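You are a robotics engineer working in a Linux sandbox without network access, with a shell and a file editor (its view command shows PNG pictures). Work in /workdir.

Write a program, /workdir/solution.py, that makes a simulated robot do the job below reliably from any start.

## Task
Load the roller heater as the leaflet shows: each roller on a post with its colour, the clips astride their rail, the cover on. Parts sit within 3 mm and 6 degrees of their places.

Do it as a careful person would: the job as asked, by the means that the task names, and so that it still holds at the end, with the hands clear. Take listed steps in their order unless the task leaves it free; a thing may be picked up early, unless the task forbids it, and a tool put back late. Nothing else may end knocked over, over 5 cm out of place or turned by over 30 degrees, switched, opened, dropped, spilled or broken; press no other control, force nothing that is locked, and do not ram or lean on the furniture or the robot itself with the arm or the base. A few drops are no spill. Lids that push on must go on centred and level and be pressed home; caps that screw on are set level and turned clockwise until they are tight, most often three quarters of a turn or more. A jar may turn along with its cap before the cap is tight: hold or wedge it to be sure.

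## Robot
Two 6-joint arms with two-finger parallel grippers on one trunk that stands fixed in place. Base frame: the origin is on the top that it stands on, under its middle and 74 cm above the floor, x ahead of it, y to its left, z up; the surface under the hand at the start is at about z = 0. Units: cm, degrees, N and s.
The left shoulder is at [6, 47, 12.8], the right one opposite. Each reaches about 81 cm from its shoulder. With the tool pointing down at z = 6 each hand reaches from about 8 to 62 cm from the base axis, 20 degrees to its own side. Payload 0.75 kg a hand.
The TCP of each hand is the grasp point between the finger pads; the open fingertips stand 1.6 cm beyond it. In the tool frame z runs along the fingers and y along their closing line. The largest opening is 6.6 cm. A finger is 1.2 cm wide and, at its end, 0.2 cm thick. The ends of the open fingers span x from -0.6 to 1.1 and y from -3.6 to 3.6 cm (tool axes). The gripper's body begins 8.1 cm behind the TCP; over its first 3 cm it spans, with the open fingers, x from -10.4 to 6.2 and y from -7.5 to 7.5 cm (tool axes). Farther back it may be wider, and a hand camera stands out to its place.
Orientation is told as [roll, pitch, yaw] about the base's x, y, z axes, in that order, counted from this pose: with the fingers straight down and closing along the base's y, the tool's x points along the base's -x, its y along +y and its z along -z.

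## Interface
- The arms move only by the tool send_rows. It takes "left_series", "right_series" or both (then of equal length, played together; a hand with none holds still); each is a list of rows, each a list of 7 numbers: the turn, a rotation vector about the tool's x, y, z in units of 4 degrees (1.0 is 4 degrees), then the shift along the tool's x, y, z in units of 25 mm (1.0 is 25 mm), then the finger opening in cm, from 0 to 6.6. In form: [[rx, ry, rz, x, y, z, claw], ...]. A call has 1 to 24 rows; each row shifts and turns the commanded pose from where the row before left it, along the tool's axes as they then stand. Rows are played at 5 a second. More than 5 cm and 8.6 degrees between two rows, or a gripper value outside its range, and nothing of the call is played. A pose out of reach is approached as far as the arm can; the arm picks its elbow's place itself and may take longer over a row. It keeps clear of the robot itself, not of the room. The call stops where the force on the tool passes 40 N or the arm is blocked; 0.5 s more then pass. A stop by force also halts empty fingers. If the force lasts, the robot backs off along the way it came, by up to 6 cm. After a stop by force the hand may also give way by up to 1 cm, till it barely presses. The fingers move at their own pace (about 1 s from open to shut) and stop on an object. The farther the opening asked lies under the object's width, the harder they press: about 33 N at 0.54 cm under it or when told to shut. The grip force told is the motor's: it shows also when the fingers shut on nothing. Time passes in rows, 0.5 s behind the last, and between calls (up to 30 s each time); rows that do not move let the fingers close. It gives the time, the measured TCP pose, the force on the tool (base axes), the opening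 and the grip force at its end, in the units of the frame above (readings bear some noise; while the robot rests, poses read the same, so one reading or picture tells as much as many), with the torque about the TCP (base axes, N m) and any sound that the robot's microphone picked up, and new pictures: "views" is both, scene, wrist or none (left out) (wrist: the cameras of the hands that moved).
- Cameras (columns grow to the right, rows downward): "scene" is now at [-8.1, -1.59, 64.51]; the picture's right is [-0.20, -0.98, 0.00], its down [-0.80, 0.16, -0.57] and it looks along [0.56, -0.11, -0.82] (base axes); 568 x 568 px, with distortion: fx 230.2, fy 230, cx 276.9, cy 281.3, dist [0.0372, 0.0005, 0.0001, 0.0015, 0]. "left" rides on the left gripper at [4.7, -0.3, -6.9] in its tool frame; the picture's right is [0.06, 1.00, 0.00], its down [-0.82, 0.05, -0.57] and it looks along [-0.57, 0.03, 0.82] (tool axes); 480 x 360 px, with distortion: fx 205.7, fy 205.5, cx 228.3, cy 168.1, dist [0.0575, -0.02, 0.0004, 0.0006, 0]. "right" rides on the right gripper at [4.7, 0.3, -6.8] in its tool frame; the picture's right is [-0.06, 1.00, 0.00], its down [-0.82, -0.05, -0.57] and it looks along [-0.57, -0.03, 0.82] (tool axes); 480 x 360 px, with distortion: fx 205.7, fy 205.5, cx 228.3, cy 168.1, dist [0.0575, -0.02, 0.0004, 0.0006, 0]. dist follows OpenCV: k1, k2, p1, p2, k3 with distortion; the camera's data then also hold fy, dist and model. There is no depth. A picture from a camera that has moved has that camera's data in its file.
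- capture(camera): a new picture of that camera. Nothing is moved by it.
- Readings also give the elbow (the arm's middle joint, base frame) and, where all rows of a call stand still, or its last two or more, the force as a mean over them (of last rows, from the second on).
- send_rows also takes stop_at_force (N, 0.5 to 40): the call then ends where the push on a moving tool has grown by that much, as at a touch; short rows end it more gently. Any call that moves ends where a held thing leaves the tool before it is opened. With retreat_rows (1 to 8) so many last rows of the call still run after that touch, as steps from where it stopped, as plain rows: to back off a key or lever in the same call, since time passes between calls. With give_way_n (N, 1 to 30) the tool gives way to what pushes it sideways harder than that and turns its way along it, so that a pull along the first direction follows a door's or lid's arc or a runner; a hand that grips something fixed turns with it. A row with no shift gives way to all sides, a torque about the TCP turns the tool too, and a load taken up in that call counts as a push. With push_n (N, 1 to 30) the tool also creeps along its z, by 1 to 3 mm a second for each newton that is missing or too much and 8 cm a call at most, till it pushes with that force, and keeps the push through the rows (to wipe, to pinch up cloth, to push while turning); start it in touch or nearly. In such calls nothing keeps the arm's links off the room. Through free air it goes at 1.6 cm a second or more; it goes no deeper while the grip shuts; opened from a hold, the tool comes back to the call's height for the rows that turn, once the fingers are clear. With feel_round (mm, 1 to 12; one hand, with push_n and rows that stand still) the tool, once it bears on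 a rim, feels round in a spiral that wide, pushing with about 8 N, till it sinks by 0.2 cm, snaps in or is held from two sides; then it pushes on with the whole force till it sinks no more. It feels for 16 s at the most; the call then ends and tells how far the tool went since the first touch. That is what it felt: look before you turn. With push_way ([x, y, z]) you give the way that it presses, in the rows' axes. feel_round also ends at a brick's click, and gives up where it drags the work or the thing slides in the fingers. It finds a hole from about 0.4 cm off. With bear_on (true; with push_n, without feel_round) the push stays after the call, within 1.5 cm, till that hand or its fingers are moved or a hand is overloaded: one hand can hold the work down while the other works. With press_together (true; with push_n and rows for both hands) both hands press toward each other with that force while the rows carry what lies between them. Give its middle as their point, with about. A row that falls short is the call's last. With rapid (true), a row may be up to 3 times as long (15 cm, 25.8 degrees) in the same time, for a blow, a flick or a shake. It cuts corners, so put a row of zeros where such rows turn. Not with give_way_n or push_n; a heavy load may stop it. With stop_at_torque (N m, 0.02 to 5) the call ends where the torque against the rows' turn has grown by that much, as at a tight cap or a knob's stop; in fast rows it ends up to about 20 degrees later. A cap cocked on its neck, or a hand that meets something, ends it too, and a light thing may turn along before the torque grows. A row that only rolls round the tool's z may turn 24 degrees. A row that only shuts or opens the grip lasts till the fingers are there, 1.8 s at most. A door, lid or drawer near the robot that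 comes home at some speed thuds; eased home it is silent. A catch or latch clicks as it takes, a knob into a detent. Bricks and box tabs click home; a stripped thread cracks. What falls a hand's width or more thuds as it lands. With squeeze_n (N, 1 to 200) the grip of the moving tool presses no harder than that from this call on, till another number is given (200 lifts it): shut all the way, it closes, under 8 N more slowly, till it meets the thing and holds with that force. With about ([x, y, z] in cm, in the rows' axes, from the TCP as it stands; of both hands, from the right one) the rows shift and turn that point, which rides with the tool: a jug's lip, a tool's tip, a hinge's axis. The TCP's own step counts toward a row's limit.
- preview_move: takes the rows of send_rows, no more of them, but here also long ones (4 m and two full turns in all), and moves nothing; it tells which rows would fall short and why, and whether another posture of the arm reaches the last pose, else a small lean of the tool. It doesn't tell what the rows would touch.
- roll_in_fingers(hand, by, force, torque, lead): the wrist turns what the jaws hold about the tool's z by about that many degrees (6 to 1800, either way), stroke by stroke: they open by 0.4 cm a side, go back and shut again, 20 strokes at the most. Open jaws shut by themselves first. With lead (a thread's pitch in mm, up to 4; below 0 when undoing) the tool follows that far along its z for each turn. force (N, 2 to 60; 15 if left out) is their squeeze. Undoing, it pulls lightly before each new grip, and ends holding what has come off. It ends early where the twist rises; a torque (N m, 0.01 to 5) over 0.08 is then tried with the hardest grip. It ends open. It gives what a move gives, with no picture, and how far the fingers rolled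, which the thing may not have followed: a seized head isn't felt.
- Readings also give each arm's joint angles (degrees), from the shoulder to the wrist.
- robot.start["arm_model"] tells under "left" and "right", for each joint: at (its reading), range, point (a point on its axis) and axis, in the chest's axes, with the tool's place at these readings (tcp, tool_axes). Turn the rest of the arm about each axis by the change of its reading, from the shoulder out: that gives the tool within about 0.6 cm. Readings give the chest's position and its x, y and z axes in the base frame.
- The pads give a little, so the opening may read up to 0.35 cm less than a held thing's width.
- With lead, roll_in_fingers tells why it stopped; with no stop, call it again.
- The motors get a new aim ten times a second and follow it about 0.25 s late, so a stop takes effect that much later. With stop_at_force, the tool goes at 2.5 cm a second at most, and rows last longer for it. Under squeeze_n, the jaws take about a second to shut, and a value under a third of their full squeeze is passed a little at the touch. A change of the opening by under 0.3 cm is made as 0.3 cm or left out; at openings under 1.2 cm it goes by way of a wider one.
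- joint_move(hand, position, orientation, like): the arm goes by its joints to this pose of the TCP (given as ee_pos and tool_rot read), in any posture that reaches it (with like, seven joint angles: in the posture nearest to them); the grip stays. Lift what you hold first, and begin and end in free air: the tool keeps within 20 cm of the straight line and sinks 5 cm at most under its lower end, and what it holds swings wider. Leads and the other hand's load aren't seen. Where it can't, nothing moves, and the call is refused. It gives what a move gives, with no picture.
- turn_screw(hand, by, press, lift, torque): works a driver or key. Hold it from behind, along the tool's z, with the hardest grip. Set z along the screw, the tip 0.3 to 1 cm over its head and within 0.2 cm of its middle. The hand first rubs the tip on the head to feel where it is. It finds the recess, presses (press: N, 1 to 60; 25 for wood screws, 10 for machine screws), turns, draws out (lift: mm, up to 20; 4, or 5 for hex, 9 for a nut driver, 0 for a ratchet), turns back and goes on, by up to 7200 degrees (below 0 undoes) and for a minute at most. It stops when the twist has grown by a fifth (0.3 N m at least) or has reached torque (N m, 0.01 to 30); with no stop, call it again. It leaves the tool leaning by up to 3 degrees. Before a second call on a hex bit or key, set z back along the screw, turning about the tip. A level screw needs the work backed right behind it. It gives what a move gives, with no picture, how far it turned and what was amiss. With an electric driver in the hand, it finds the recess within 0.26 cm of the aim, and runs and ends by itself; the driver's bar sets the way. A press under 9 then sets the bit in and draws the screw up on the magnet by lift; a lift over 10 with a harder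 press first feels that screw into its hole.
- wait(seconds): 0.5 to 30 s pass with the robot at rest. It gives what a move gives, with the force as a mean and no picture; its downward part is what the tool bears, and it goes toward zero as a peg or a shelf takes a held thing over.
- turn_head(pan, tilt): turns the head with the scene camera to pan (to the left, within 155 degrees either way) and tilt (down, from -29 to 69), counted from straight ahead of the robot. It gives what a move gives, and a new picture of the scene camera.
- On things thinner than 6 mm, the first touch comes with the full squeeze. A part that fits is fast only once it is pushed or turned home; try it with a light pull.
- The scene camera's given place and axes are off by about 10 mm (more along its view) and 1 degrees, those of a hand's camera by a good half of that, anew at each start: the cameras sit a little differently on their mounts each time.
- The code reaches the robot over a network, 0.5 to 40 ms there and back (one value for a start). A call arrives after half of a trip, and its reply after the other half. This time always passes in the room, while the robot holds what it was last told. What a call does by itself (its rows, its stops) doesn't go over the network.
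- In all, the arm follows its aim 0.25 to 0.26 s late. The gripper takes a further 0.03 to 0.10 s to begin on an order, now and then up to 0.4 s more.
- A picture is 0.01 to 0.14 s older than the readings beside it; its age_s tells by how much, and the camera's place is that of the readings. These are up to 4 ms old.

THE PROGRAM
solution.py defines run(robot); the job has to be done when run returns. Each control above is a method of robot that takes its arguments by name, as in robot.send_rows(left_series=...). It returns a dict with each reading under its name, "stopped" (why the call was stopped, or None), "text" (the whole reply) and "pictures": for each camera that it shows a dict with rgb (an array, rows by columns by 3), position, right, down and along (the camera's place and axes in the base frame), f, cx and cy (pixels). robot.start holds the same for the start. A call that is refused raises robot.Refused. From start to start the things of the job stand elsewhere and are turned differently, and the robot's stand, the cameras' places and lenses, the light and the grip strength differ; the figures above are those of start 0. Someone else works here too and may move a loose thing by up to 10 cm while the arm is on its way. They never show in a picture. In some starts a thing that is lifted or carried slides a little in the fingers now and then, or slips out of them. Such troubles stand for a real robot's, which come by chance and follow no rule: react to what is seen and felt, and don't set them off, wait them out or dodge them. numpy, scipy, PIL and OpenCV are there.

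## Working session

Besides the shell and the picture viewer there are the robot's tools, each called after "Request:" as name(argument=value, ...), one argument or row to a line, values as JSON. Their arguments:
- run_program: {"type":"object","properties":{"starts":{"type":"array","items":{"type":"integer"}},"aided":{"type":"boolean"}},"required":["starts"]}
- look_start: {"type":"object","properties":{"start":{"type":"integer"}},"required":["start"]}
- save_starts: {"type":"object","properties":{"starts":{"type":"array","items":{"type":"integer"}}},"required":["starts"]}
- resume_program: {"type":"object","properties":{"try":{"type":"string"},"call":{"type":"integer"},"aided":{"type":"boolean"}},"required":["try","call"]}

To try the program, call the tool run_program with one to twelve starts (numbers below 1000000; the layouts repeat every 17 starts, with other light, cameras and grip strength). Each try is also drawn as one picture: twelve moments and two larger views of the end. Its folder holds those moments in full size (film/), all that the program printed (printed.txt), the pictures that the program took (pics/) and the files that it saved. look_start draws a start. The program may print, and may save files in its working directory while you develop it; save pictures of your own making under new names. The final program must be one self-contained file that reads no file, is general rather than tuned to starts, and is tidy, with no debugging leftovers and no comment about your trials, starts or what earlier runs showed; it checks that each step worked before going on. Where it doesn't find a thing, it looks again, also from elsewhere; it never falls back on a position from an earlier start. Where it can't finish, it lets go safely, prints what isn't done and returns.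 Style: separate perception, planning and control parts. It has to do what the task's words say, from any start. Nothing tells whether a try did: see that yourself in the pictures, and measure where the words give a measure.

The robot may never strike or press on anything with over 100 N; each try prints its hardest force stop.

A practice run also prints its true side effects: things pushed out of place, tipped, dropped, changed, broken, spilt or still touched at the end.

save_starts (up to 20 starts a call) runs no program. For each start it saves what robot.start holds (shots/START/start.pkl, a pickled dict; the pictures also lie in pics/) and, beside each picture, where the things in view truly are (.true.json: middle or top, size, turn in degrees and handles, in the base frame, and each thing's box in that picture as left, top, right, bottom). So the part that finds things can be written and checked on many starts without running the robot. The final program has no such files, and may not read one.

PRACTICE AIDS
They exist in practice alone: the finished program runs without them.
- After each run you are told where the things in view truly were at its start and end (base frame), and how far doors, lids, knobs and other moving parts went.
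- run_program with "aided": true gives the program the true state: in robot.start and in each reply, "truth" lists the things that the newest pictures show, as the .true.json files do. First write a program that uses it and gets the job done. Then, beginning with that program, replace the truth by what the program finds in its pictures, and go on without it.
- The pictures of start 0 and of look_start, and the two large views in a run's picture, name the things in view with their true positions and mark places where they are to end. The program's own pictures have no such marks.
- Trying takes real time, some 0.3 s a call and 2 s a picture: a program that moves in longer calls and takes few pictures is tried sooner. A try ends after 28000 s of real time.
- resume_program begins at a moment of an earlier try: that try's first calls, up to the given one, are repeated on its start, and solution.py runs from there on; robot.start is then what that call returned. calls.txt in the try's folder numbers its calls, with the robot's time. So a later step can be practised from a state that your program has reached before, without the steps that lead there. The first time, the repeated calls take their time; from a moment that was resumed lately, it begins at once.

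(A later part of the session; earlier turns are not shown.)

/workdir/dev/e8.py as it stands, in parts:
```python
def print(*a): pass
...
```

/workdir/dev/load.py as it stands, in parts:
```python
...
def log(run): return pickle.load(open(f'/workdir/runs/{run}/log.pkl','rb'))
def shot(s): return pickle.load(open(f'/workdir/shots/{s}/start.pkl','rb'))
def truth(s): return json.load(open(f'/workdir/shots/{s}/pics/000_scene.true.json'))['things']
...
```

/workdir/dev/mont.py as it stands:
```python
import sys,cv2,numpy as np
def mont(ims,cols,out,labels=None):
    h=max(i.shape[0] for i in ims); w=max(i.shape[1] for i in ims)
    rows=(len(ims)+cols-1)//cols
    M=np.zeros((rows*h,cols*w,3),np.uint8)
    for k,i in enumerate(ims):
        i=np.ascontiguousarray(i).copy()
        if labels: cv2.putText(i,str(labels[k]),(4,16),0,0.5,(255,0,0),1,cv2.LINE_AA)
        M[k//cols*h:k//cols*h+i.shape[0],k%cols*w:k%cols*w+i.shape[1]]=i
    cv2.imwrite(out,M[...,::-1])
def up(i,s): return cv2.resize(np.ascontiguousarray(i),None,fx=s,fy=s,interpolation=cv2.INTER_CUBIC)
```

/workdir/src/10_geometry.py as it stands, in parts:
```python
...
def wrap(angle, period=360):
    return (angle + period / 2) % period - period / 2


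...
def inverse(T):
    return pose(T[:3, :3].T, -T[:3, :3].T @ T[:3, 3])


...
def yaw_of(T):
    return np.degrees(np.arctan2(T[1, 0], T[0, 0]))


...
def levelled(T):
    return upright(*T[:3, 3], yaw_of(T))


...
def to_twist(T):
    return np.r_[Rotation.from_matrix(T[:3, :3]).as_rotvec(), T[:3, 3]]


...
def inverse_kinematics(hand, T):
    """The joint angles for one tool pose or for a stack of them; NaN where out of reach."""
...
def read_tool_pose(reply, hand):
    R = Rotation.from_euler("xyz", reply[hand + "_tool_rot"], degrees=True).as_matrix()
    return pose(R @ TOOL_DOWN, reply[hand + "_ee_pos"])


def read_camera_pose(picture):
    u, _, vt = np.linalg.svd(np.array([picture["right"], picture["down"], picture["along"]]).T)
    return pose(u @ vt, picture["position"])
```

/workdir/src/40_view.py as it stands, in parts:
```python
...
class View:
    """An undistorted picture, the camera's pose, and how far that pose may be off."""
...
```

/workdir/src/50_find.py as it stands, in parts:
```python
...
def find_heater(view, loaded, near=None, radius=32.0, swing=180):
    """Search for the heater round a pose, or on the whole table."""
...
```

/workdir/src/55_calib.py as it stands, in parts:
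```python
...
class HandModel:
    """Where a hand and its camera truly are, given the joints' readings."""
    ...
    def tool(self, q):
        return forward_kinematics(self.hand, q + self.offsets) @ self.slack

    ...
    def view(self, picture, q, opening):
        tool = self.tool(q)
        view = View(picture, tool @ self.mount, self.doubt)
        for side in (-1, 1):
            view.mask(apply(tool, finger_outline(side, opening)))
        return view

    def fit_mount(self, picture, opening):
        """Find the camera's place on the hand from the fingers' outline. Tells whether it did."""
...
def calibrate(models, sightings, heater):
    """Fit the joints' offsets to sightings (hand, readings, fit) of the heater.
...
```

```bash
cd /workdir && cat src/45_search.py src/50_find.py src/55_calib.py dev/load.py dev/xlib.py
```

```text
def grid(radius, step):
    """Level shifts within a disc."""
    ticks = np.arange(-(radius // step), radius // step + 1) * step
    x, y = np.meshgrid(ticks, ticks)
    inside = np.hypot(x, y) <= radius + 1e-6
    return np.c_[x[inside], y[inside], 0 * x[inside]]


def match(view, shape, T, shifts, stuffs):
    """How well the shape's patches of these stuffs agree with the view, at each shift from T."""
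    eye = apply(inverse(T), view.eye)
    toward = unit(shape.middle - eye)
    across = unit(np.cross(toward, [0.6, 0.8, 0.01]))
    through = shape.middle + grid(shape.radius, shape.radius / 12)[:, :2] @ [across, np.cross(toward, across)]
    depth, seen = shape.cast(eye, through)
    points = np.where((seen != NOTHING)[:, None], eye + unit(through - eye) * depth[:, None], through)
    gaps = np.linalg.norm(through[:, None] - through[seen != NOTHING], axis=2).min(1)
    near = gaps < shape.radius / 4
    points, seen = points[near], seen[near]
    pixels = view.project(apply(T, points) + shifts[:, None])
    open_to_view = ~view.hidden(pixels)
    weight = open_to_view / np.maximum(open_to_view.sum(1, keepdims=True), 1)
    score = 0
    for stuff in stuffs:
        value, wanted = view.sample(view.map_of(stuff), pixels), (seen == stuff).astype(float)
        mean, share = (weight * value).sum(1), weight @ wanted
        variances = ((weight * value ** 2).sum(1) - mean ** 2 + 0.005) * (share - share ** 2 + 0.002)
        score = score + ((weight * value) @ wanted - mean * share) / np.sqrt(variances)
    return score / len(stuffs) * np.sqrt(ramp(open_to_view.mean(1), 0.0, 0.6))


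def search(view, shape, starts, radius, step, stuffs, count=1):
    """The best few (score, pose), shifting each of the starting poses over a disc."""
    shifts, best = grid(radius, step), []
    for T in starts:
        score = match(view, shape, T, shifts, stuffs)
        best.append((score.max(), shifted(T, shifts[score.argmax()])))
    return sorted(best, key=lambda entry: -entry[0])[:count]


def turned(T, angles):
    """The pose turned about the vertical through its origin, by each of the angles."""
    return [pose(turn(2, angle) @ T[:3, :3], T[:3, 3]) for angle in angles]


def peaks(view, stuff, height, radius, ring=None, least=0.3, count=12):
    """Places at that height where a disc of the stuff shows, with none of it in a ring round it."""
    step = 0.2
    x, y = np.meshgrid(np.arange(0, 66, step), np.arange(-70, 70, step))
    points = np.stack([x, y, np.full_like(x, height)], -1)
    pixels = view.project(points)
    value = view.sample(view.map_of(stuff), pixels) * ~view.hidden(pixels)
    distance = np.hypot(*np.mgrid[-15:16, -15:16]) * step
    kernel = (distance <= radius) / (distance <= radius).sum()
    if ring:
        band = (distance >= ring[0]) & (distance <= ring[1])
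        kernel = kernel - 1.3 * band / band.sum()
    score = cv2.filter2D(value, -1, kernel)
    places = []
    while len(places) < count and score.max() > least:
        row, column = np.unravel_index(score.argmax(), score.shape)
        places.append(points[row, column])
        cv2.circle(score, (int(column), int(row)), int(1.8 / step), 0.0, -1)
    return places


def fit_heater(view, loaded, guess, doubt=spread((0.05, 0.05, 0.7), (0.25, 0.25, 0.03)), reaches=(8, 5, 3, 2.5)):
    fit = Fit(view, heater_shape(loaded), guess, doubt, reaches)
    return fit if fit.good(40, 0.55) else None


def find_heater(view, loaded, near=None, radius=32.0, swing=180):
    """Search for the heater round a pose, or on the whole table."""
    shape, stuffs = heater_shape(loaded), (DARK, PURPLE, PINK, GREEN)
    starts = turned(upright(30, 0) if near is None else near, np.arange(-swing, swing, 10) + 5)
    rough = search(view, shape, starts, radius, min(2.0, radius / 5), stuffs, count=4)
    fine = [search(view, shape, turned(T, (-6, -3, 0, 3, 6)), 2.0, 0.4, stuffs)[0] for _, T in rough]
    for score, T in sorted(fine, key=lambda entry: -entry[0])[:2]:
        fit = fit_heater(view, loaded, T, spread((0.05, 0.05, 3), (1, 1, 0.03)), (12, 9, 6, 4, 3, 2.5))
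        if score > 0.2 and fit and fit.support >= 70:
            return fit
    return None


def fit_part(view, kind, guess, shift=0.3, tilt=0.3, swing=3.0, reaches=(6, 4, 3, 2.5), others=()):
    """Fit a part that should be within about that shift, tilt and turn of the guess."""
    doubt = spread((tilt, tilt, 0.001 if kind.round else swing), shift)
    fit = Fit(view, kind.shape, guess, doubt, reaches, others)
    fit.score = match(view, kind.shape, fit.pose, np.zeros((1, 3)), [kind.stuff])[0]
    return fit if fit.good(25, 0.4) and fit.score > 0.4 else None


def find_part(view, kind, guess, radius, swing=0, others=()):
    """Search for a part within a radius and a turn of the guess."""
    step = 4 if kind is COVER else 12
    starts = [guess] if kind.round else turned(guess, np.arange(-(swing // step), swing // step + 1) * step)
    rough = search(view, kind.shape, starts, radius, max(0.15, radius / 12), [kind.stuff], count=3)
    fits = [fit_part(view, kind, T, swing=6, others=others) for score, T in rough if score > 0.35]
    return max(filter(None, fits), key=lambda fit: fit.score + fit.share, default=None)


def find_standing(view, kind):
    """All parts of a kind that stand on the table or on a tray."""
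    foot = 0.4
    if kind.round:
        radius = kind.blocks[0, 2]
        places = peaks(view, kind.stuff, foot + ROLLER_HEIGHT, 0.42 * radius, (0.62 * radius, 0.92 * radius), 0.2)
    elif kind is CLIP:
        places = peaks(view, YELLOW, foot + 2.2, 1.1, least=0.5)
    else:
        places = peaks(view, MAROON, foot + COVER_TOP + 1.3, 0.8, (2.2, 3.0), least=0.5, count=25)
    fits = []
    for x, y, _ in places:
        radius = 0.4 if kind.round else 1.0 if kind is CLIP else 3.0
        fit = find_part(view, kind, upright(x, y, foot), radius, swing=90)
        if fit and fit.score > 0.55 and fit.share > 0.5 and all(apart(fit.pose, f.pose) > 1.8 for f in fits):
            fits.append(fit)
    return fits


# ---- Calibration ------------------------------------------------------------

OFFSET_DOUBT = np.array([1.2, 1.2, 1.2, 4.0, 4.0, 4.0])
SLACK_DOUBT = np.r_[np.radians([0.3] * 3), [0.1] * 3]
CAMERA_DOUBT = spread(0.25, 0.1)
UNCALIBRATED_DOUBT = spread(4.0, 1.2)
SCENE_DOUBT = spread(1.0, (0.7, 0.7, 1.2))


class HandModel:
    """Where a hand and its camera truly are, given the joints' readings."""

    def __init__(self, hand, mount):
        self.hand, self.mount = hand, mount
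        self.offsets, self.slack = np.zeros(6), np.eye(4)
        self.doubt = UNCALIBRATED_DOUBT

    def tool(self, q):
        return forward_kinematics(self.hand, q + self.offsets) @ self.slack

    def joints(self, tool):
        return inverse_kinematics(self.hand, tool @ inverse(self.slack)) - self.offsets

    def view(self, picture, q, opening):
        tool = self.tool(q)
        view = View(picture, tool @ self.mount, self.doubt)
        for side in (-1, 1):
            view.mask(apply(tool, finger_outline(side, opening)))
        return view

    def fit_mount(self, picture, opening):
        """Find the camera's place on the hand from the fingers' outline. Tells whether it did."""
        view, shape = View(picture, self.mount, spread(0.4, (0.35, 0.35, 0.6))), finger_shape(opening)
        points, normals, _ = shape.outline(view.eye)
        shifts = np.array(list(itertools.product(np.arange(-1.7, 1.71, 0.13), repeat=3)))[:, None]
        dark = cv2.GaussianBlur(ramp(view.rgb.max(2), 100, 50), (0, 0), 1.5)
        inside, outside = (view.sample(dark, view.project(shifts + points[::2] + k * normals[::2]))
                           for k in (-0.1, 0.1))
        guess = pose(p=shifts[(inside - outside).mean(1).argmax(), 0])
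        fit = Fit(view, shape, guess, spread(0.01, 0.05), (8, 5, 3, 2.5))
        if fit.good(70, 0.7):
            self.mount = inverse(fit.pose) @ self.mount
        return fit.good(70, 0.7)


def calibrate(models, sightings, heater):
    """Fit the joints' offsets to sightings (hand, readings, fit) of the heater.

    Returns the heater's pose and how badly each sighting disagrees, in standard deviations.
    """
    seen, scales = [], []
    for _, _, fit in sightings:
        seen.append(inverse(fit.view.camera) @ fit.pose)
        carry = adjoint(inverse(seen[-1]))
        covariance = np.linalg.inv(fit.information + 1e-3 * np.eye(6)) + carry @ CAMERA_DOUBT @ carry.T
        scales.append(np.linalg.inv(np.linalg.cholesky(covariance)))

    def misses(x):
        for hand, values in zip(HANDS, x[3:].reshape(2, 12)):
            models[hand].offsets, models[hand].slack = values[:6] * OFFSET_DOUBT, from_twist(values[6:] * SLACK_DOUBT)
        place = upright(x[0], x[1], 0, x[2])
        rows = [scale @ to_twist(inverse(models[hand].tool(q) @ models[hand].mount @ T) @ place)
                for (hand, q, _), T, scale in zip(sightings, seen, scales)]
        return np.concatenate([*rows, x[3:]])

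    x = least_squares(misses, np.r_[heater[:2, 3], yaw_of(heater), np.zeros(24)], max_nfev=12).x
    return upright(x[0], x[1], 0, x[2]), np.linalg.norm(misses(x)[:-24].reshape(-1, 6), axis=1)


"""exec all source parts into one namespace"""
import glob, pickle, json, time, sys, numpy as np
for _f in sorted(glob.glob('/workdir/src/*.py')): exec(compile(open(_f).read(),_f,'exec'),globals())
from mont import *
np.set_printoptions(precision=3,suppress=True,linewidth=200)
def log(run): return pickle.load(open(f'/workdir/runs/{run}/log.pkl','rb'))
def shot(s): return pickle.load(open(f'/workdir/shots/{s}/start.pkl','rb'))
def truth(s): return json.load(open(f'/workdir/shots/{s}/pics/000_scene.true.json'))['things']
def drawfit(fits,s=2,flip=True,gamma=.75,blind=True):
    fits=fits if isinstance(fits,(list,tuple)) else [fits]
    v=fits[0].view if isinstance(fits[0],Fit) else fits[0]; im=255*(v.rgb/255)**gamma
    if blind: im=im*(1-.3*v.blind[...,None])+.3*v.blind[...,None]*np.array([0,0,255])
    im=cv2.resize(im.astype(np.uint8),None,fx=s,fy=s,interpolation=cv2.INTER_CUBIC)
    for f in fits:
        if not isinstance(f,Fit): continue
        i,px,o=f.visible_edges(); m=dict(zip(f.index,f.misses()[0]))
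        for k,p in zip(i,px):
            c=(255,255,0) if k not in m else (0,255,0) if abs(m[k])<1 else (255,0,0)
            cv2.circle(im,tuple((((p+.5)*s-.5)*16).astype(int)),18,c,-1,cv2.LINE_AA,4)
    return np.ascontiguousarray(im[::-1,::-1]) if flip else im
def crop(im,c,r):
    c=np.array(c).astype(int); return cv2.copyMakeBorder(im,r,r,r,r,0)[max(c[1],0):max(c[1],0)+2*r,max(c[0],0):max(c[0],0)+2*r]
def bundle(build,G,obs,fixed=(),reaches=(6,5,4,3,3,2.5,2.5,2.5),damp=30.):
    """obs: list of [view,pose,doubt,extra]; build(G,extra)->shape"""
    names=[k for k in G if k not in fixed]; T0=[o[1] for o in obs]; G0=dict(G)
    for R in reaches:
        A=np.eye(len(names))*damp;b=damp*np.array([G[k]-G0[k] for k in names]); keep=[];rs=[]; cache={}
        for o,t0 in zip(obs,T0):
            v,T,D,ex=o
            if ex not in cache: cache[ex]=[build(G,ex)]+[build({**G,k:G[k]+1e-5},ex) for k in names]
            f=Fit.__new__(Fit); f.view=v; f.shape=cache[ex][0]; f.pose=T; f.others=(); f.find_edges(R); r,J=f.misses(); Jg=[]
            for s in cache[ex][1:]: f.shape=s; Jg.append((f.misses()[0]-r)/1e-5)
            Jg=np.array(Jg).T; W=1/(1+(r/(R/4))**2)/.5**2; P=np.linalg.inv(D)
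            Hi=np.linalg.inv(J.T@(J*W[:,None])+P); gp=J.T@(W*r)+P@to_twist(inverse(t0)@T); Xm=J.T@(Jg*W[:,None])
            A+=Jg.T@(Jg*W[:,None])-Xm.T@Hi@Xm; b+=Jg.T@(W*r)-Xm.T@Hi@gp; keep.append((Hi,Xm,gp)); rs.append(np.median(np.abs(r)))
        d=-np.linalg.solve(A,b)
        for k,e in zip(names,d): G[k]+=e
        for o,(Hi,Xm,gp) in zip(obs,keep): o[1]=o[1]@from_twist(-Hi@(gp+Xm@d))
    print('res',np.array(rs).round(2)); print({k:round(float(x),3) for k,x in G.items()}); print('sd',dict(zip(names,np.sqrt(np.diag(np.linalg.inv(A))).round(3).tolist())))
    return G
def darkblind(v,thr=60):
    m=(cv2.GaussianBlur(v.rgb.max(2),(0,0),1)<thr).astype(np.uint8); m=cv2.morphologyEx(m,cv2.MORPH_OPEN,np.ones((7,7)))
    n,l,st,_=cv2.connectedComponentsWithStats(m); m=np.isin(l,[k for k in range(1,n) if st[k,4]>6000])
    v.blind[cv2.dilate(m.astype(np.uint8),np.ones((7,7)))>0]=1; return v
def rawview(r,h,d=(3,.8)): p=r['pictures'][h]; return View(p,read_camera_pose(p),spread(*d))
def zoom(f,size=300,pad=.75):
    im=drawfit(f,4,flip=False); px=(f.view.project(apply(f.pose,f.shape.points))+.5)*4; c=(px.min(0)+px.max(0))/2; r=int(min(700,np.ptp(px,axis=0).max()*pad))
    return np.ascontiguousarray(cv2.resize(crop(im,np.clip(c,0,[im.shape[1]-1,im.shape[0]-1]),r),(size,size),interpolation=cv2.INTER_AREA)[::-1,::-1])
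import numpy as np, pickle, time
from scipy.spatial.transform import Rotation as Rot
R0=np.diag([-1.,1.,-1.])
def rpy2R(r): return Rot.from_euler('xyz',r,degrees=True).as_matrix()@R0
def R2rpy(R): return Rot.from_matrix(R@R0).as_euler('xyz',degrees=True)
LOG=[]
class X:
    def __init__(s,robot):
        s.r=robot; s.last=robot.start; s.cmd={}; s.claw={}
        LOG.append(('start',None,robot.start))
        for h in('left','right'):
            s.cmd[h]=s.meas(h); s.claw[h]=6.6
    def meas(s,h): return np.array(s.last[h+'_ee_pos'],float),rpy2R(s.last[h+'_tool_rot'])
    def note(s,tag,rep):
        if 'left_ee_pos' in rep or 'right_ee_pos' in rep: s.last={**s.last,**rep}
        LOG.append((tag,{h:(s.cmd[h][0].copy(),s.cmd[h][1].copy()) for h in s.cmd},rep)); return rep
    def go(s,h,p,rpy=None,claw=None,step=3.,astep=6.,tag='',hold=0,**kw):
        p=np.array(p,float); p0,Ra=s.cmd[h]; R=Ra if rpy is None else (rpy2R(rpy) if np.ndim(rpy)==1 else rpy)
        if claw is not None: s.claw[h]=claw
        rv=Rot.from_matrix(Ra.T@R).as_rotvec()
        n=int(max(1,np.ceil(np.linalg.norm(p-p0)/step),np.ceil(np.degrees(np.linalg.norm(rv))/astep)))
        rows=[];Rc=Ra
        for i in range(n):
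            d=Rc.T@(p-p0)/n
            rows.append([*map(float,np.degrees(rv/n)/4),*map(float,d/2.5),s.claw[h]])
            Rc=Rc@Rot.from_rotvec(rv/n).as_matrix()
        rows+=[[0,0,0,0,0,0,s.claw[h]]]*hold
        views=kw.pop('views',None)
        while rows:
            a,rows=rows[:24],rows[24:]
            k=dict(kw)
            if views and not rows: k['views']=views
            rep=s.r.send_rows(**{h+'_series':a},**k)
            if rep['stopped']: print('STOP',rep['stopped']); break
        s.cmd[h]=(p,R); s.note(tag,rep)
        pm,Rm=s.meas(h)
        print(tag,h,'t',rep['time_s'],'cmd',p.round(2),R2rpy(R).round(1),'err',(pm-p).round(2),np.degrees(Rot.from_matrix(Rm@R.T).as_rotvec()).round(1),'F',rep[h+'_wrist_force'],'w',rep[h+'_gripper_width'],rep[h+'_grasp_force'],'q',rep[h+'_joint angles'])
        return rep
def save(): pickle.dump(LOG,open('log.pkl','wb'))
def Rx(a): return Rot.from_euler('x',a,degrees=True).as_matrix()
def Ry(a): return Rot.from_euler('y',a,degrees=True).as_matrix()
def Rz(a): return Rot.from_euler('z',a,degrees=True).as_matrix()
CT=np.array([[0,0,1.],[0,1,0],[-1,0,0]])
SH={'left':np.array([6,47,12.8]),'right':np.array([6,-47,12.8])}
SG={'left':np.array([-1,1,1,-1,1,-1.]),'right':np.ones(6)}
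def qread(rep,h): return np.array(rep[h+'_joint angles'])[[0,1,3,4,5,6]]*SG[h]
def fk(h,q):
    A=Rz(q[0])@Ry(q[1]); e=SH[h]+A@[6,0,30.]
    B=A@Ry(q[2]-90); w=e+B@[30.,0,0]
    R=B@Rx(q[3])@Ry(q[4])@Rx(q[5])@CT
    return w+R[:,2]*19.97,R
def ik(h,p,R):
    w=np.array(p)-R[:,2]*19.97-SH[h]
    a1=np.degrees(np.arctan2(w[1],w[0])); r=np.hypot(w[0],w[1]); d=np.linalg.norm(w); L1=np.hypot(6,30);L2=30
    c=(d*d-L1*L1-L2*L2)/(2*L1*L2)
    if abs(c)>1: return None
    b=np.arccos(c); el=np.arctan2(w[2],r)+np.arctan2(L2*np.sin(b),L1+L2*np.cos(b))
    a2=78.69-np.degrees(el); a3=np.degrees(b)+11.31
    M=(Rz(a1)@Ry(a2+a3-90)).T@R@CT.T
    a4,a5,a6=Rot.from_matrix(M).as_euler('XYX',degrees=True)
    return np.array([a1,a2,a3,a4,a5,a6])
CAMT={'left':np.array([4.7,-.3,-6.85]),'right':np.array([4.7,.3,-6.85])}
def camgo(x,h,c,pitch,yaw,**kw):
    R=rpy2R([0,-pitch,yaw]); p=np.array(c,float)-R@CAMT[h]
    q=ik(h,p,R)
    if q is None or q[2]<22 or q[2]>175 or q[4]>124: print('unreachable',c,pitch,yaw,q); return
    kw.setdefault('views','wrist')
    return x.go(h,p,R,hold=1,**kw)
def settle(x,h,p,rpy=None,n=2,**kw):
    p=np.array(p,float); v=kw.pop('views',None)
    x.go(h,p,rpy,**kw)
    for i in range(n):
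        e=p-x.meas(h)[0]
        if np.linalg.norm(e)<.15: break
        x.go(h,x.cmd[h][0]+e,hold=1,tag='fix')
    if v: snap(x,h,kw.get('tag',''))
def snap(x,h,tag=''):
    r=x.r.capture(camera=h); LOG.append((tag,None,{**x.last,**r})); return r
def near(x,name,p):
    for t,c,r in LOG[::-1]:
        T=[a for a in r.get('truth',[]) if name in a['name']]
        if T:
            a=min(T,key=lambda a:np.linalg.norm(np.array(a['centre'][:2])-p))
            if np.linalg.norm(np.array(a['centre'][:2])-p)<11: return a
```

View /workdir/start0/pics/000_scene.png

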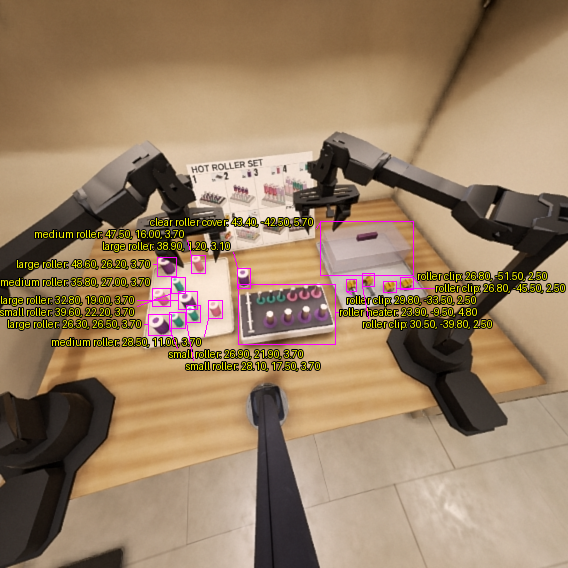

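```bash
cd /workdir && cat dev/mont.py && cat tmp/t2.py && cat dev/e8.py && python3 -c "
import json
for t in json.load(open('shots/0/pics/000_scene.true.json'))['things']: print(t)
" && ls runs/008_start3 && tail -5 runs/008_start3/calls.txt
```

```text
import sys,cv2,numpy as np
def mont(ims,cols,out,labels=None):
    h=max(i.shape[0] for i in ims); w=max(i.shape[1] for i in ims)
    rows=(len(ims)+cols-1)//cols
    M=np.zeros((rows*h,cols*w,3),np.uint8)
    for k,i in enumerate(ims):
        i=np.ascontiguousarray(i).copy()
        if labels: cv2.putText(i,str(labels[k]),(4,16),0,0.5,(255,0,0),1,cv2.LINE_AA)
        M[k//cols*h:k//cols*h+i.shape[0],k%cols*w:k%cols*w+i.shape[1]]=i
    cv2.imwrite(out,M[...,::-1])
def up(i,s): return cv2.resize(np.ascontiguousarray(i),None,fx=s,fy=s,interpolation=cv2.INTER_CUBIC)
import sys; sys.path.insert(0,'dev')
from load import *
ims=[]
for s in range(17):
    r=shot(s); p=r['pictures']['scene']; v=View(p,read_camera_pose(p),SCENE_DOUBT); t0=time.time(); f=find_heater(v,frozenset()); t1=time.time()
    T=truth(s); h=T[0]; out='%d '%s
    out+='heater %d/%d err %s %.1f (%.1fs)'%(f.support,f.expected,(f.pose[:2,3]-h['centre'][:2]).round(1),wrap(yaw_of(f.pose)-h['yaw']),t1-t0) if f else 'NO HEATER'
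    fs=[f] if f else []
    for k,nm in zip(KINDS,('large','medium','small','clip','cover')):
        F=find_standing(v,k); P=np.array([t['centre'][:2] for t in T if nm in t['name']]); d=[np.linalg.norm(P-f.pose[:2,3],axis=1).min() for f in F]
        out+=' | %s %d/%d fp %d'%(nm,sum(x<3 for x in d),len(P),sum(x>=3 for x in d)); fs+=F
    print(out,'%.1fs'%(time.time()-t1))
    if s in(8,12): ims.append(drawfit(fs,4,flip=False)[800:1500,500:1950])
    for h in HANDS:
        m=HandModel(h,inverse(read_tool_pose(r,h))@read_camera_pose(r['pictures'][h])); 
        if not m.fit_mount(r['pictures'][h],r[h+'_gripper_width']): print('mount failed',h)
mont(ims,1,'tmp/a.png')
def print(*a): pass
def run(robot):
    x=X(robot); h='right'
    x.go('left',[18,35,28],[0,0,0],tag='park')
    p=np.array([26,-5,18.]); x.go(h,p,[0,0,60],tag='to')
    for k in range(12): x.go(h,p,tag='zero')
    for k in range(12): x.go(h,p+[.002*(k%2),0,0],tag='tiny')
    for k in range(16): p=p+[.05,0,0]; x.go(h,p,tag='x')
    for k in range(16): p=p+[0,.05,0]; x.go(h,p,tag='y')
    for k in range(16): p=p+[0,0,-.15]; x.go(h,p,tag='z')
    for step,hold in((3,0),(.4,0),(.4,3)):
        for k in range(8):
            x.go(h,p+[0,0,4],tag='up'); x.go(h,p,tag='dn%g_%d'%(step,hold),step=step,hold=hold)
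    for k in range(8):
        x.go(h,p+[0,0,4],tag='up'); x.go(h,p+[0,0,k*.03],tag='dnv',step=.4)
    save()
{'name': 'roller heater', 'centre': [23.9, -9.5, 4.8], 'size': [27.0, 15.0, 9.6], 'yaw': 87.0, 'tilt': 0, 'foot_top_z': [0.0, 9.6], 'box': [238, 284, 335, 344]}
{'name': 'large roller', 'centre': [48.6, 26.2, 3.7], 'size': [3.7, 3.7, 6.2], 'yaw': 151.0, 'tilt': 0, 'foot_top_z': [0.6, 6.8], 'box': [157, 257, 176, 276]}
{'name': 'large roller', 'centre': [38.9, 1.2, 3.1], 'size': [3.7, 3.7, 6.2], 'yaw': -33.0, 'tilt': 0, 'foot_top_z': [0.0, 6.2], 'box': [237, 268, 250, 288]}
{'name': 'large roller', 'centre': [32.8, 19.0, 3.7], 'size': [3.7, 3.7, 6.2], 'yaw': -90.0, 'tilt': 0, 'foot_top_z': [0.6, 6.8], 'box': [178, 291, 197, 309]}
{'name': 'large roller', 'centre': [26.3, 26.5, 3.7], 'size': [3.7, 3.7, 6.2], 'yaw': -90.0, 'tilt': 0, 'foot_top_z': [0.6, 6.8], 'box': [148, 314, 171, 335]}
{'name': 'medium roller', 'centre': [47.5, 16.0, 3.7], 'size': [2.9, 2.9, 6.2], 'yaw': 78.0, 'tilt': 0, 'foot_top_z': [0.6, 6.8], 'box': [191, 255, 205, 273]}
{'name': 'medium roller', 'centre': [35.8, 27.0, 3.7], 'size': [2.9, 2.9, 6.2], 'yaw': -90.0, 'tilt': 0, 'foot_top_z': [0.6, 6.8], 'box': [152, 288, 170, 306]}
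{'name': 'medium roller', 'centre': [28.5, 11.0, 3.7], 'size': [2.9, 2.9, 6.2], 'yaw': 177.0, 'tilt': 0, 'foot_top_z': [0.6, 6.8], 'box': [208, 300, 222, 318]}
{'name': 'small roller', 'centre': [39.6, 22.2, 3.7], 'size': [2.3, 2.3, 6.2], 'yaw': -90.0, 'tilt': 0, 'foot_top_z': [0.6, 6.8], 'box': [171, 277, 185, 293]}
{'name': 'small roller', 'centre': [26.9, 21.9, 3.7], 'size': [2.3, 2.3, 6.2], 'yaw': -180.0, 'tilt': 0, 'foot_top_z': [0.6, 6.8], 'box': [169, 312, 185, 328]}
{'name': 'small roller', 'centre': [28.1, 17.5, 3.7], 'size': [2.3, 2.3, 6.2], 'yaw': -15.0, 'tilt': 0, 'foot_top_z': [0.6, 6.8], 'box': [186, 305, 200, 322]}
{'name': 'roller clip', 'centre': [29.8, -33.5, 2.5], 'size': [2.5, 2.4, 3.8], 'yaw': -94.0, 'tilt': 0, 'foot_top_z': [0.6, 4.4], 'box': [346, 279, 356, 291]}
{'name': 'roller clip', 'centre': [30.5, -39.8, 2.5], 'size': [2.5, 2.4, 3.8], 'yaw': 21.0, 'tilt': 0, 'foot_top_z': [0.6, 4.4], 'box': [362, 273, 374, 286]}
{'name': 'roller clip', 'centre': [26.8, -45.5, 2.5], 'size': [2.5, 2.4, 3.8], 'yaw': -90.0, 'tilt': 0, 'foot_top_z': [0.6, 4.4], 'box': [383, 281, 396, 292]}
{'name': 'roller clip', 'centre': [26.8, -51.5, 2.5], 'size': [2.5, 2.4, 3.8], 'yaw': -90.0, 'tilt': 0, 'foot_top_z': [0.6, 4.4], 'box': [400, 277, 413, 289]}
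{'name': 'clear roller cover', 'centre': [43.4, -42.5, 5.7], 'size': [26.6, 14.6, 10.2], 'yaw': -90.0, 'tilt': 0, 'foot_top_z': [0.6, 10.8], 'box': [320, 221, 413, 274]}
calls.txt
film
film.png
log.pkl
pics
printed.txt
solution.py
134 154.0 s send_rows
135 154.9 s send_rows
136 157.5 s send_rows
137 158.4 s send_rows
138 160.9 s send_rows
```

```bash
cd /workdir && cat > tmp/a1.py <<'E'
import sys; sys.path.insert(0,'dev')
from load import *
L=log('005_start1'); ims=[];lab=[]
for i in (14,15,38,39,64,65,86,87):
    t,c,r=L[i]
    for h,p in r.get('pictures',{}).items():
        if h!='scene': ims.append(p['rgb'][::-1,::-1]); lab.append(f'{i} {t} {h}')
L=log('006_start2')
k=0
for i,(t,c,r) in enumerate(L):
    if t=='H' and r.get('pictures'):
        k+=1
        if k%8==2:
            for h,p in r['pictures'].items():
                if h!='scene': ims.append(p['rgb'][::-1,::-1]); lab.append(f'{i} {t} {h}')
mont(ims,4,'tmp/a.png',lab)
print(L[5][2]['text'])
print([ (k,type(v).__name__) for k,v in L[0][2].items()])
E
python3 tmp/a1.py
```

```text
time_s: 13.7
left_ee_pos: [18.05, 34.8, 28.09]
left_tool_rot: [-0.2, -0.2, 0.0]
left_wrist_force: [3.5, -4.4, 1.1]
left_ft_torque: [-0.05, -0.16, 0.02]
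left_gripper_width: 6.59
left_grasp_force: 0.0
left_joint angles: [45.3, -34.5, 0.0, 110.7, 0.0, 103.6, 45.3]
left_elbow: [-2.51, 55.6, 40.88]
right_ee_pos: [22.53, -14.45, 17.19]
right_tool_rot: [-0.4, -2.4, 55.9]
right_wrist_force: [5.2, 12.9, 3.7]
right_ft_torque: [-0.37, 0.11, -0.05]
right_gripper_width: 6.59
right_grasp_force: 0.1
right_joint angles: [63.5, 0.5, 0.0, 100.2, -0.7, 77.0, 7.6]
right_elbow: [8.8, -41.4, 42.71]
right joints allow a turn about the tool's z of: [160.0, -180.0]
chest position: [0.01, 0.0, 12.81]
chest axes: [[1.0, 0.0, 0.0], [0.0, 1.0, 0.0], [0.0, 0.0, 1.0]]
head pan, tilt: [-7.7, 59.9]
[('stopped', 'NoneType'), ('text', 'str'), ('time_s', 'float'), ('left_ee_pos', 'list'), ('left_tool_rot', 'list'), ('left_wrist_force', 'list'), ('left_ft_torque', 'list'), ('left_gripper_width', 'float'), ('left_grasp_force', 'float'), ('left_joint angles', 'list'), ('left_elbow', 'list'), ('right_ee_pos', 'list'), ('right_tool_rot', 'list'), ('right_wrist_force', 'list'), ('right_ft_torque', 'list'), ('right_gripper_width', 'float'), ('right_grasp_force', 'float'), ('right_joint angles', 'list'), ('right_elbow', 'list'), ('chest position', 'list'), ('chest axes', 'list'), ('head pan, tilt', 'list'), ('truth', 'list'), ('pictures', 'dict'), ('arm_model', 'dict')]
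```

View /workdir/tmp/a.png

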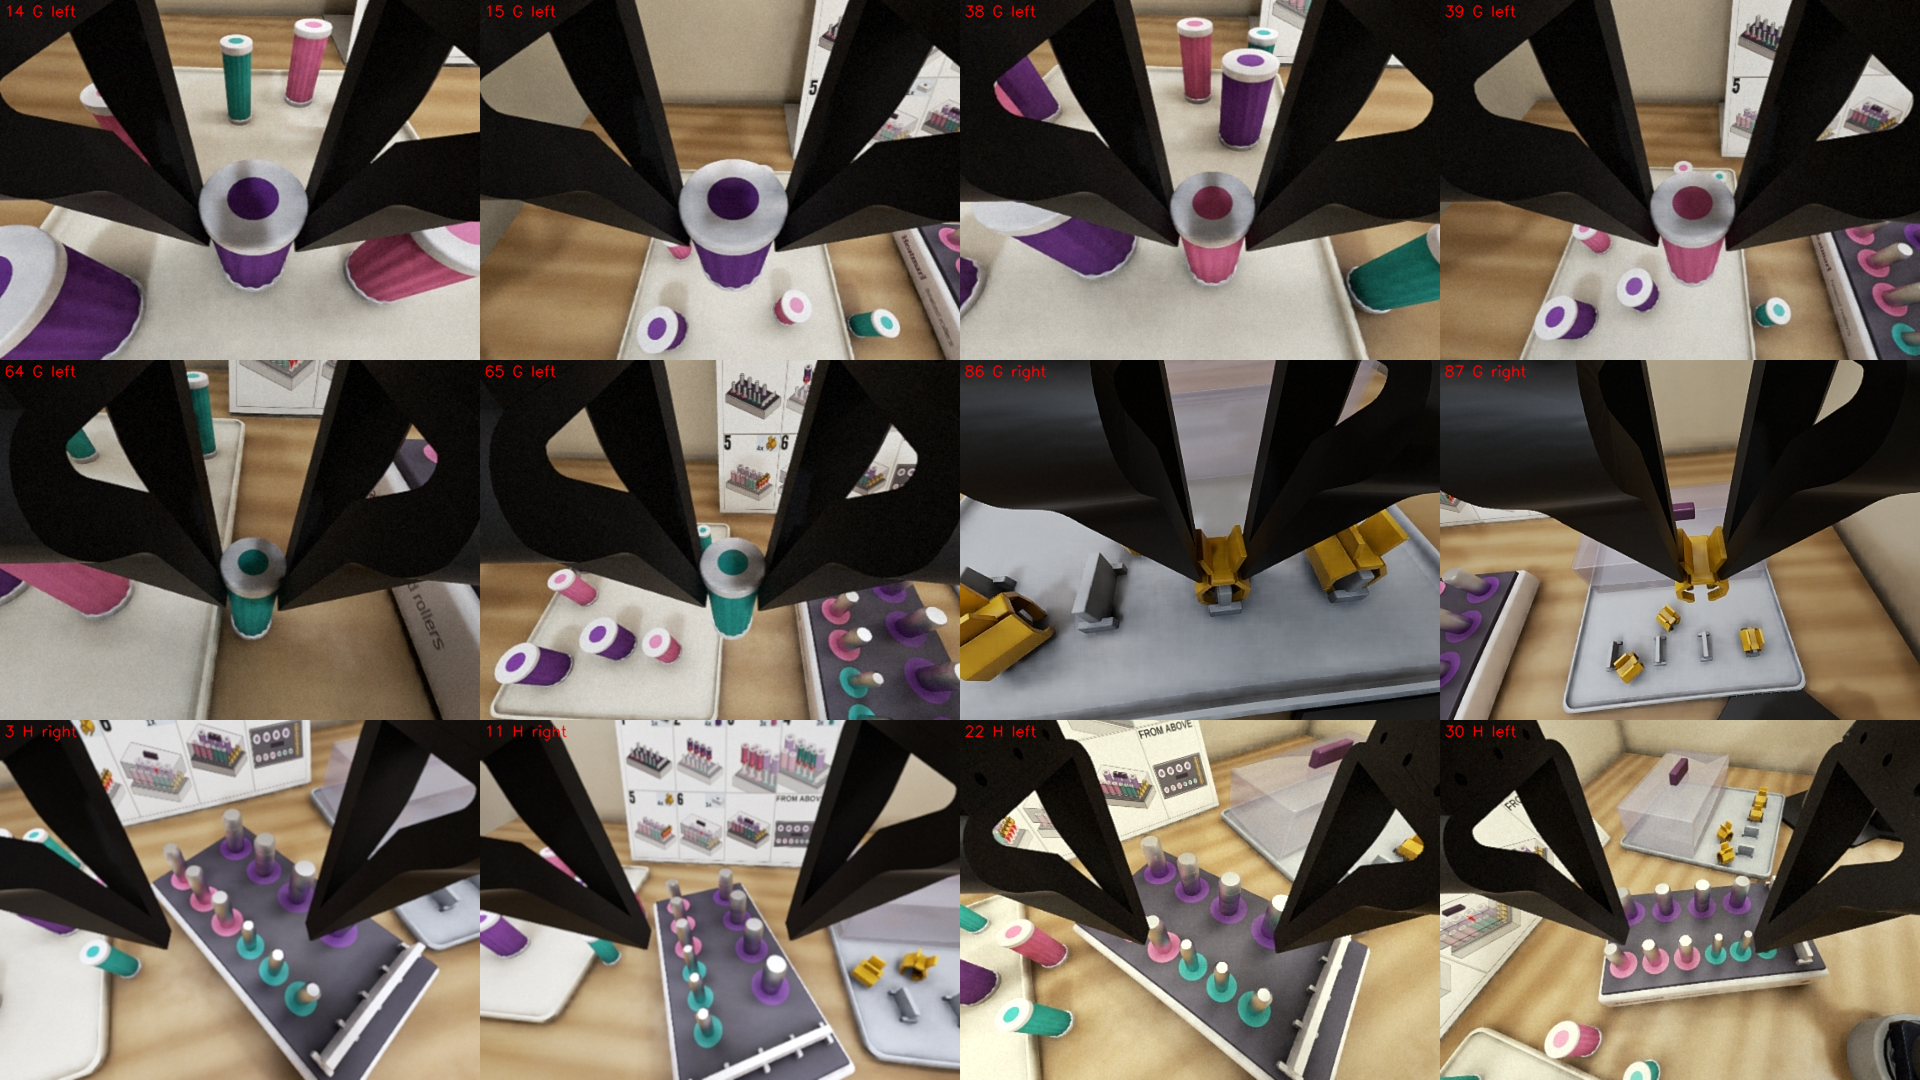

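```bash
cd /workdir && cat > tmp/t3.py <<'E'
import sys; sys.path.insert(0,'dev')
from load import *
SG={'left':np.array([-1,1,1,-1,1,-1.]),'right':np.ones(6)}
def qread(rep,h): return np.array(rep[h+'_joint angles'])[[0,1,3,4,5,6]]*SG[h]
for s in (0,2,4,7,9,13):
    L=log('006_start%d'%s); r=L[0][2]; T=truth(s)[0]
    models={h:HandModel(h,inverse(read_tool_pose(r,h))@read_camera_pose(r['pictures'][h])) for h in HANDS}
    for h in HANDS: models[h].fit_mount(r['pictures'][h],r[h+'_gripper_width'])
    p=r['pictures']['scene']; H=levelled(find_heater(View(p,read_camera_pose(p),SCENE_DOUBT),frozenset()).pose); H[2,3]=0
    S=[];t0=time.time();bad=0;dq=[]
    for t,c,r in L:
        if t!='H' or not r.get('pictures'): continue
        h=list(r['pictures'])[0]
        q=inverse_kinematics(h,read_tool_pose(r,h)); dq.append(q-qread(r,h))
        v=models[h].view(r['pictures'][h],q,r[h+'_gripper_width'])
        f=find_heater(v,frozenset(),H,7,15)
        if f: S.append((h,q,f))
        else: bad+=1
    t1=time.time()
    use=S[::3]
    Hc,miss=calibrate(models,use,H)
    e=[]
    for h,q,f in S:
        seen=models[h].tool(q)@models[h].mount@inverse(f.view.camera)@f.pose
        tw=to_twist(inverse(Hc)@seen); e.append(np.r_[np.degrees(tw[:3]),tw[3:]])
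    print(s,len(S),'bad',bad,'%.1fs %.1fs'%(t1-t0,time.time()-t1),'heater',(Hc[:2,3]-T['centre'][:2]).round(2),round(wrap(yaw_of(Hc)-T['yaw']),1),'miss',miss.round(1),'rms',np.sqrt((np.array(e)**2).mean(0)).round(2),'dq',np.abs(dq).max(0).round(2))
    print('   ',[models[h].offsets.round(1) for h in HANDS])
E
python3 tmp/t3.py
```

```text
0 32 bad 0 6.2s 0.2s heater [-0.01 -0.2 ] -0.3 miss [1.  0.3 1.4 0.5 0.8 0.5 2.1 0.7 0.8 1.2 0.8] rms [0.39 0.15 0.07 0.03 0.05 0.03] dq [0.07 0.29 0.41 0.1  0.23 0.14]
    [array([-0.2,  0. , -0.2, -0.6, -1.3, -0.8]), array([ 0.1,  0.3, -0.3, -1.7,  1.3,  3.5])]
2 32 bad 0 6.1s 0.2s heater [0.04 0.27] 0.9 miss [1.3 1.6 1.2 1.9 0.9 1.3 0.4 0.4 0.6 0.6 0.6] rms [0.25 0.2  0.1  0.07 0.07 0.04] dq [0.06 0.25 0.41 0.1  0.25 0.14]
    [array([ 0.6, -0.4,  0.6,  0.4,  1.5,  2.1]), array([-0.2,  0. , -0.1,  1.2, -0.8, -3.8])]
4 32 bad 0 6.2s 0.2s heater [-0.06 -0.35] -0.0 miss [0.5 0.6 1.2 1.8 0.9 0.4 1.3 1.4 0.9 2.  0.7] rms [0.29 0.14 0.1  0.04 0.05 0.04] dq [0.06 0.3  0.39 0.11 0.25 0.13]
    [array([ 0.7, -0.3,  0.1, -2.2, -0.6,  3. ]), array([-0.6, -0.7,  0.9,  0.5,  0.3, -1.8])]
7 31 bad 1 6.3s 0.2s heater [-0.29  0.04] -0.3 miss [0.5 1.  0.7 1.3 0.9 0.4 1.4 1.2 1.1 1.5 0.3] rms [0.31 0.13 0.06 0.03 0.05 0.03] dq [0.07 0.29 0.56 0.13 0.32 0.11]
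    [array([ 0.3,  0.1, -0.1,  0.2,  2.1, -1.6]), array([ 0.8,  0.3,  0. , -1.5,  0.3,  1.1])]
9 31 bad 1 6.4s 0.2s heater [ 0.09 -0.05] 0.5 miss [0.9 0.7 0.6 1.1 0.8 0.6 0.9 1.2 1.2 0.5 1.7] rms [0.25 0.16 0.08 0.04 0.06 0.08] dq [0.09 0.21 0.25 0.12 0.21 0.16]
    [array([ 0.3, -0.2,  0.1, -0.3,  0.4, -5.4]), array([ 0.1,  0.3, -0.4, -0.3, -0.1,  6.6])]
13 32 bad 0 6.4s 0.2s heater [ 0.26 -0.31] -1.5 miss [1.  0.7 0.8 1.2 0.6 0.6 0.5 0.6 0.7 0.9 1.8] rms [0.39 0.13 0.09 0.05 0.06 0.04] dq [0.08 0.24 0.35 0.15 0.24 0.23]
    [array([ 1.3, -0.4,  0.3, -4. , -0.9,  2. ]), array([-2.3, -1. ,  1.6,  4.3,  0.4, -2.1])]
```

```bash
cd /workdir && cat > tmp/a2.py <<'E'
import sys; sys.path.insert(0,'dev')
from load import *
r=shot(0)
for h in HANDS: print([j['range'] for j in r['arm_model'][h]['joints']] if 'joints' in r['arm_model'][h] else r['arm_model'][h])
ims=[]
for s in range(17):
    for h in HANDS:
        if (s+(h=='left'))%2: continue
        im=shot(s)['pictures'][h]['rgb'].astype(np.float32)
        hue,sat,val=np.moveaxis(cv2.cvtColor(cv2.GaussianBlur(im,(0,0),1.5),cv2.COLOR_RGB2HSV),-1,0)
        m=(hue>15)&(hue<50)&(sat>.3)&(val>60)
        o=im.copy(); o[m]=o[m]*.5+np.array([0,128,0]); ims.append(cv2.resize(o.astype(np.uint8)[::-1,::-1],(320,240)))
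mont(ims,6,'tmp/a.png')
L=log('008_start3')
for t,c,r in L[-12:]:
    print(t,(np.array(r['right_ee_pos'])-c['right'][0]).round(2),r['right_tool_rot'])
E
python3 tmp/a2.py
```

```text
{'at': [60.14, 16.47, 0.0, 57.57, 0.05, 106.78, 60.12], 'range': [[-175.0, 175.0], [-104.0, 70.0], [0.0, 0.0], [2.0, 178.0], [-175.0, 175.0], [-105.0, 126.0], [-175.0, 175.0]], 'point': [[6.0, 47.0, -4.8], [6.0, 47.0, 0.0], [6.0, 47.0, 0.0], [13.08, 34.67, 27.08], [22.65, 17.99, 32.58], [27.44, 9.66, 35.33], [27.36, 9.78, 24.86]], 'axis': [[0.0, 0.0, -1.0], [0.8672, 0.4979, 0.0], [0.0, 0.0, 0.0], [0.8672, 0.4979, 0.0], [-0.4787, 0.8338, -0.2749], [0.8674, 0.4977, -0.0008], [0.0079, -0.0121, 0.9999]], 'slides': [False, False, False, False, False, False, False], 'tcp': [27.29, 9.9, 15.36], 'tool_axes': [[-1.0, -0.0002, 0.0071], [-0.0001, 0.9999, 0.0121], [-0.0071, 0.0121, -0.9999]]}
{'at': [40.6, 7.58, 0.0, 78.78, -0.03, 94.27, 40.51], 'range': [[-175.0, 175.0], [-104.0, 70.0], [0.0, 0.0], [2.0, 178.0], [-175.0, 175.0], [-105.0, 126.0], [-175.0, 175.0]], 'point': [[6.0, -47.0, -4.8], [6.0, -47.0, 0.0], [6.0, -47.0, 0.0], [13.49, -40.58, 28.96], [28.64, -27.59, 30.23], [36.22, -21.1, 30.86], [36.13, -21.18, 20.39]], 'axis': [[0.0, 0.0, 1.0], [-0.6508, 0.7592, 0.0], [0.0, 0.0, 0.0], [-0.6508, 0.7592, 0.0], [0.7577, 0.6495, 0.0635], [-0.6508, 0.7592, -0.0005], [-0.008, -0.0076, -0.9999]], 'slides': [False, False, False, False, False, False, False], 'tcp': [36.06, -21.25, 10.89], 'tool_axes': [[-1.0, -0.0008, 0.0072], [-0.0008, 1.0, -0.0075], [-0.0072, -0.0075, -0.9999]]}
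up [-0.01 -0.01  0.11] [-0.1, -0.1, 59.9]
dnv [0.04 0.04 0.47] [-0.1, -0.3, 59.9]
up [-0.03 -0.09 -0.17] [-0.2, 0.2, 59.9]
dnv [ 0.03 -0.01  0.28] [-0.1, -0.2, 59.9]
up [-0.02 -0.09 -0.24] [-0.2, 0.2, 59.9]
dnv [ 0.02 -0.01  0.34] [-0.1, -0.1, 59.9]
up [-0.06 -0.17 -0.5 ] [-0.2, 0.5, 59.9]
dnv [0.06 0.05 0.41] [-0.1, -0.3, 59.9]
up [-0.05 -0.14 -0.27] [-0.2, 0.3, 59.9]
dnv [0.03 0.01 0.45] [-0.1, -0.2, 59.9]
up [-0.02 -0.09  0.06] [-0.2, 0.1, 59.9]
dnv [ 0.02 -0.04  0.26] [-0.1, 0.0, 59.9]
```

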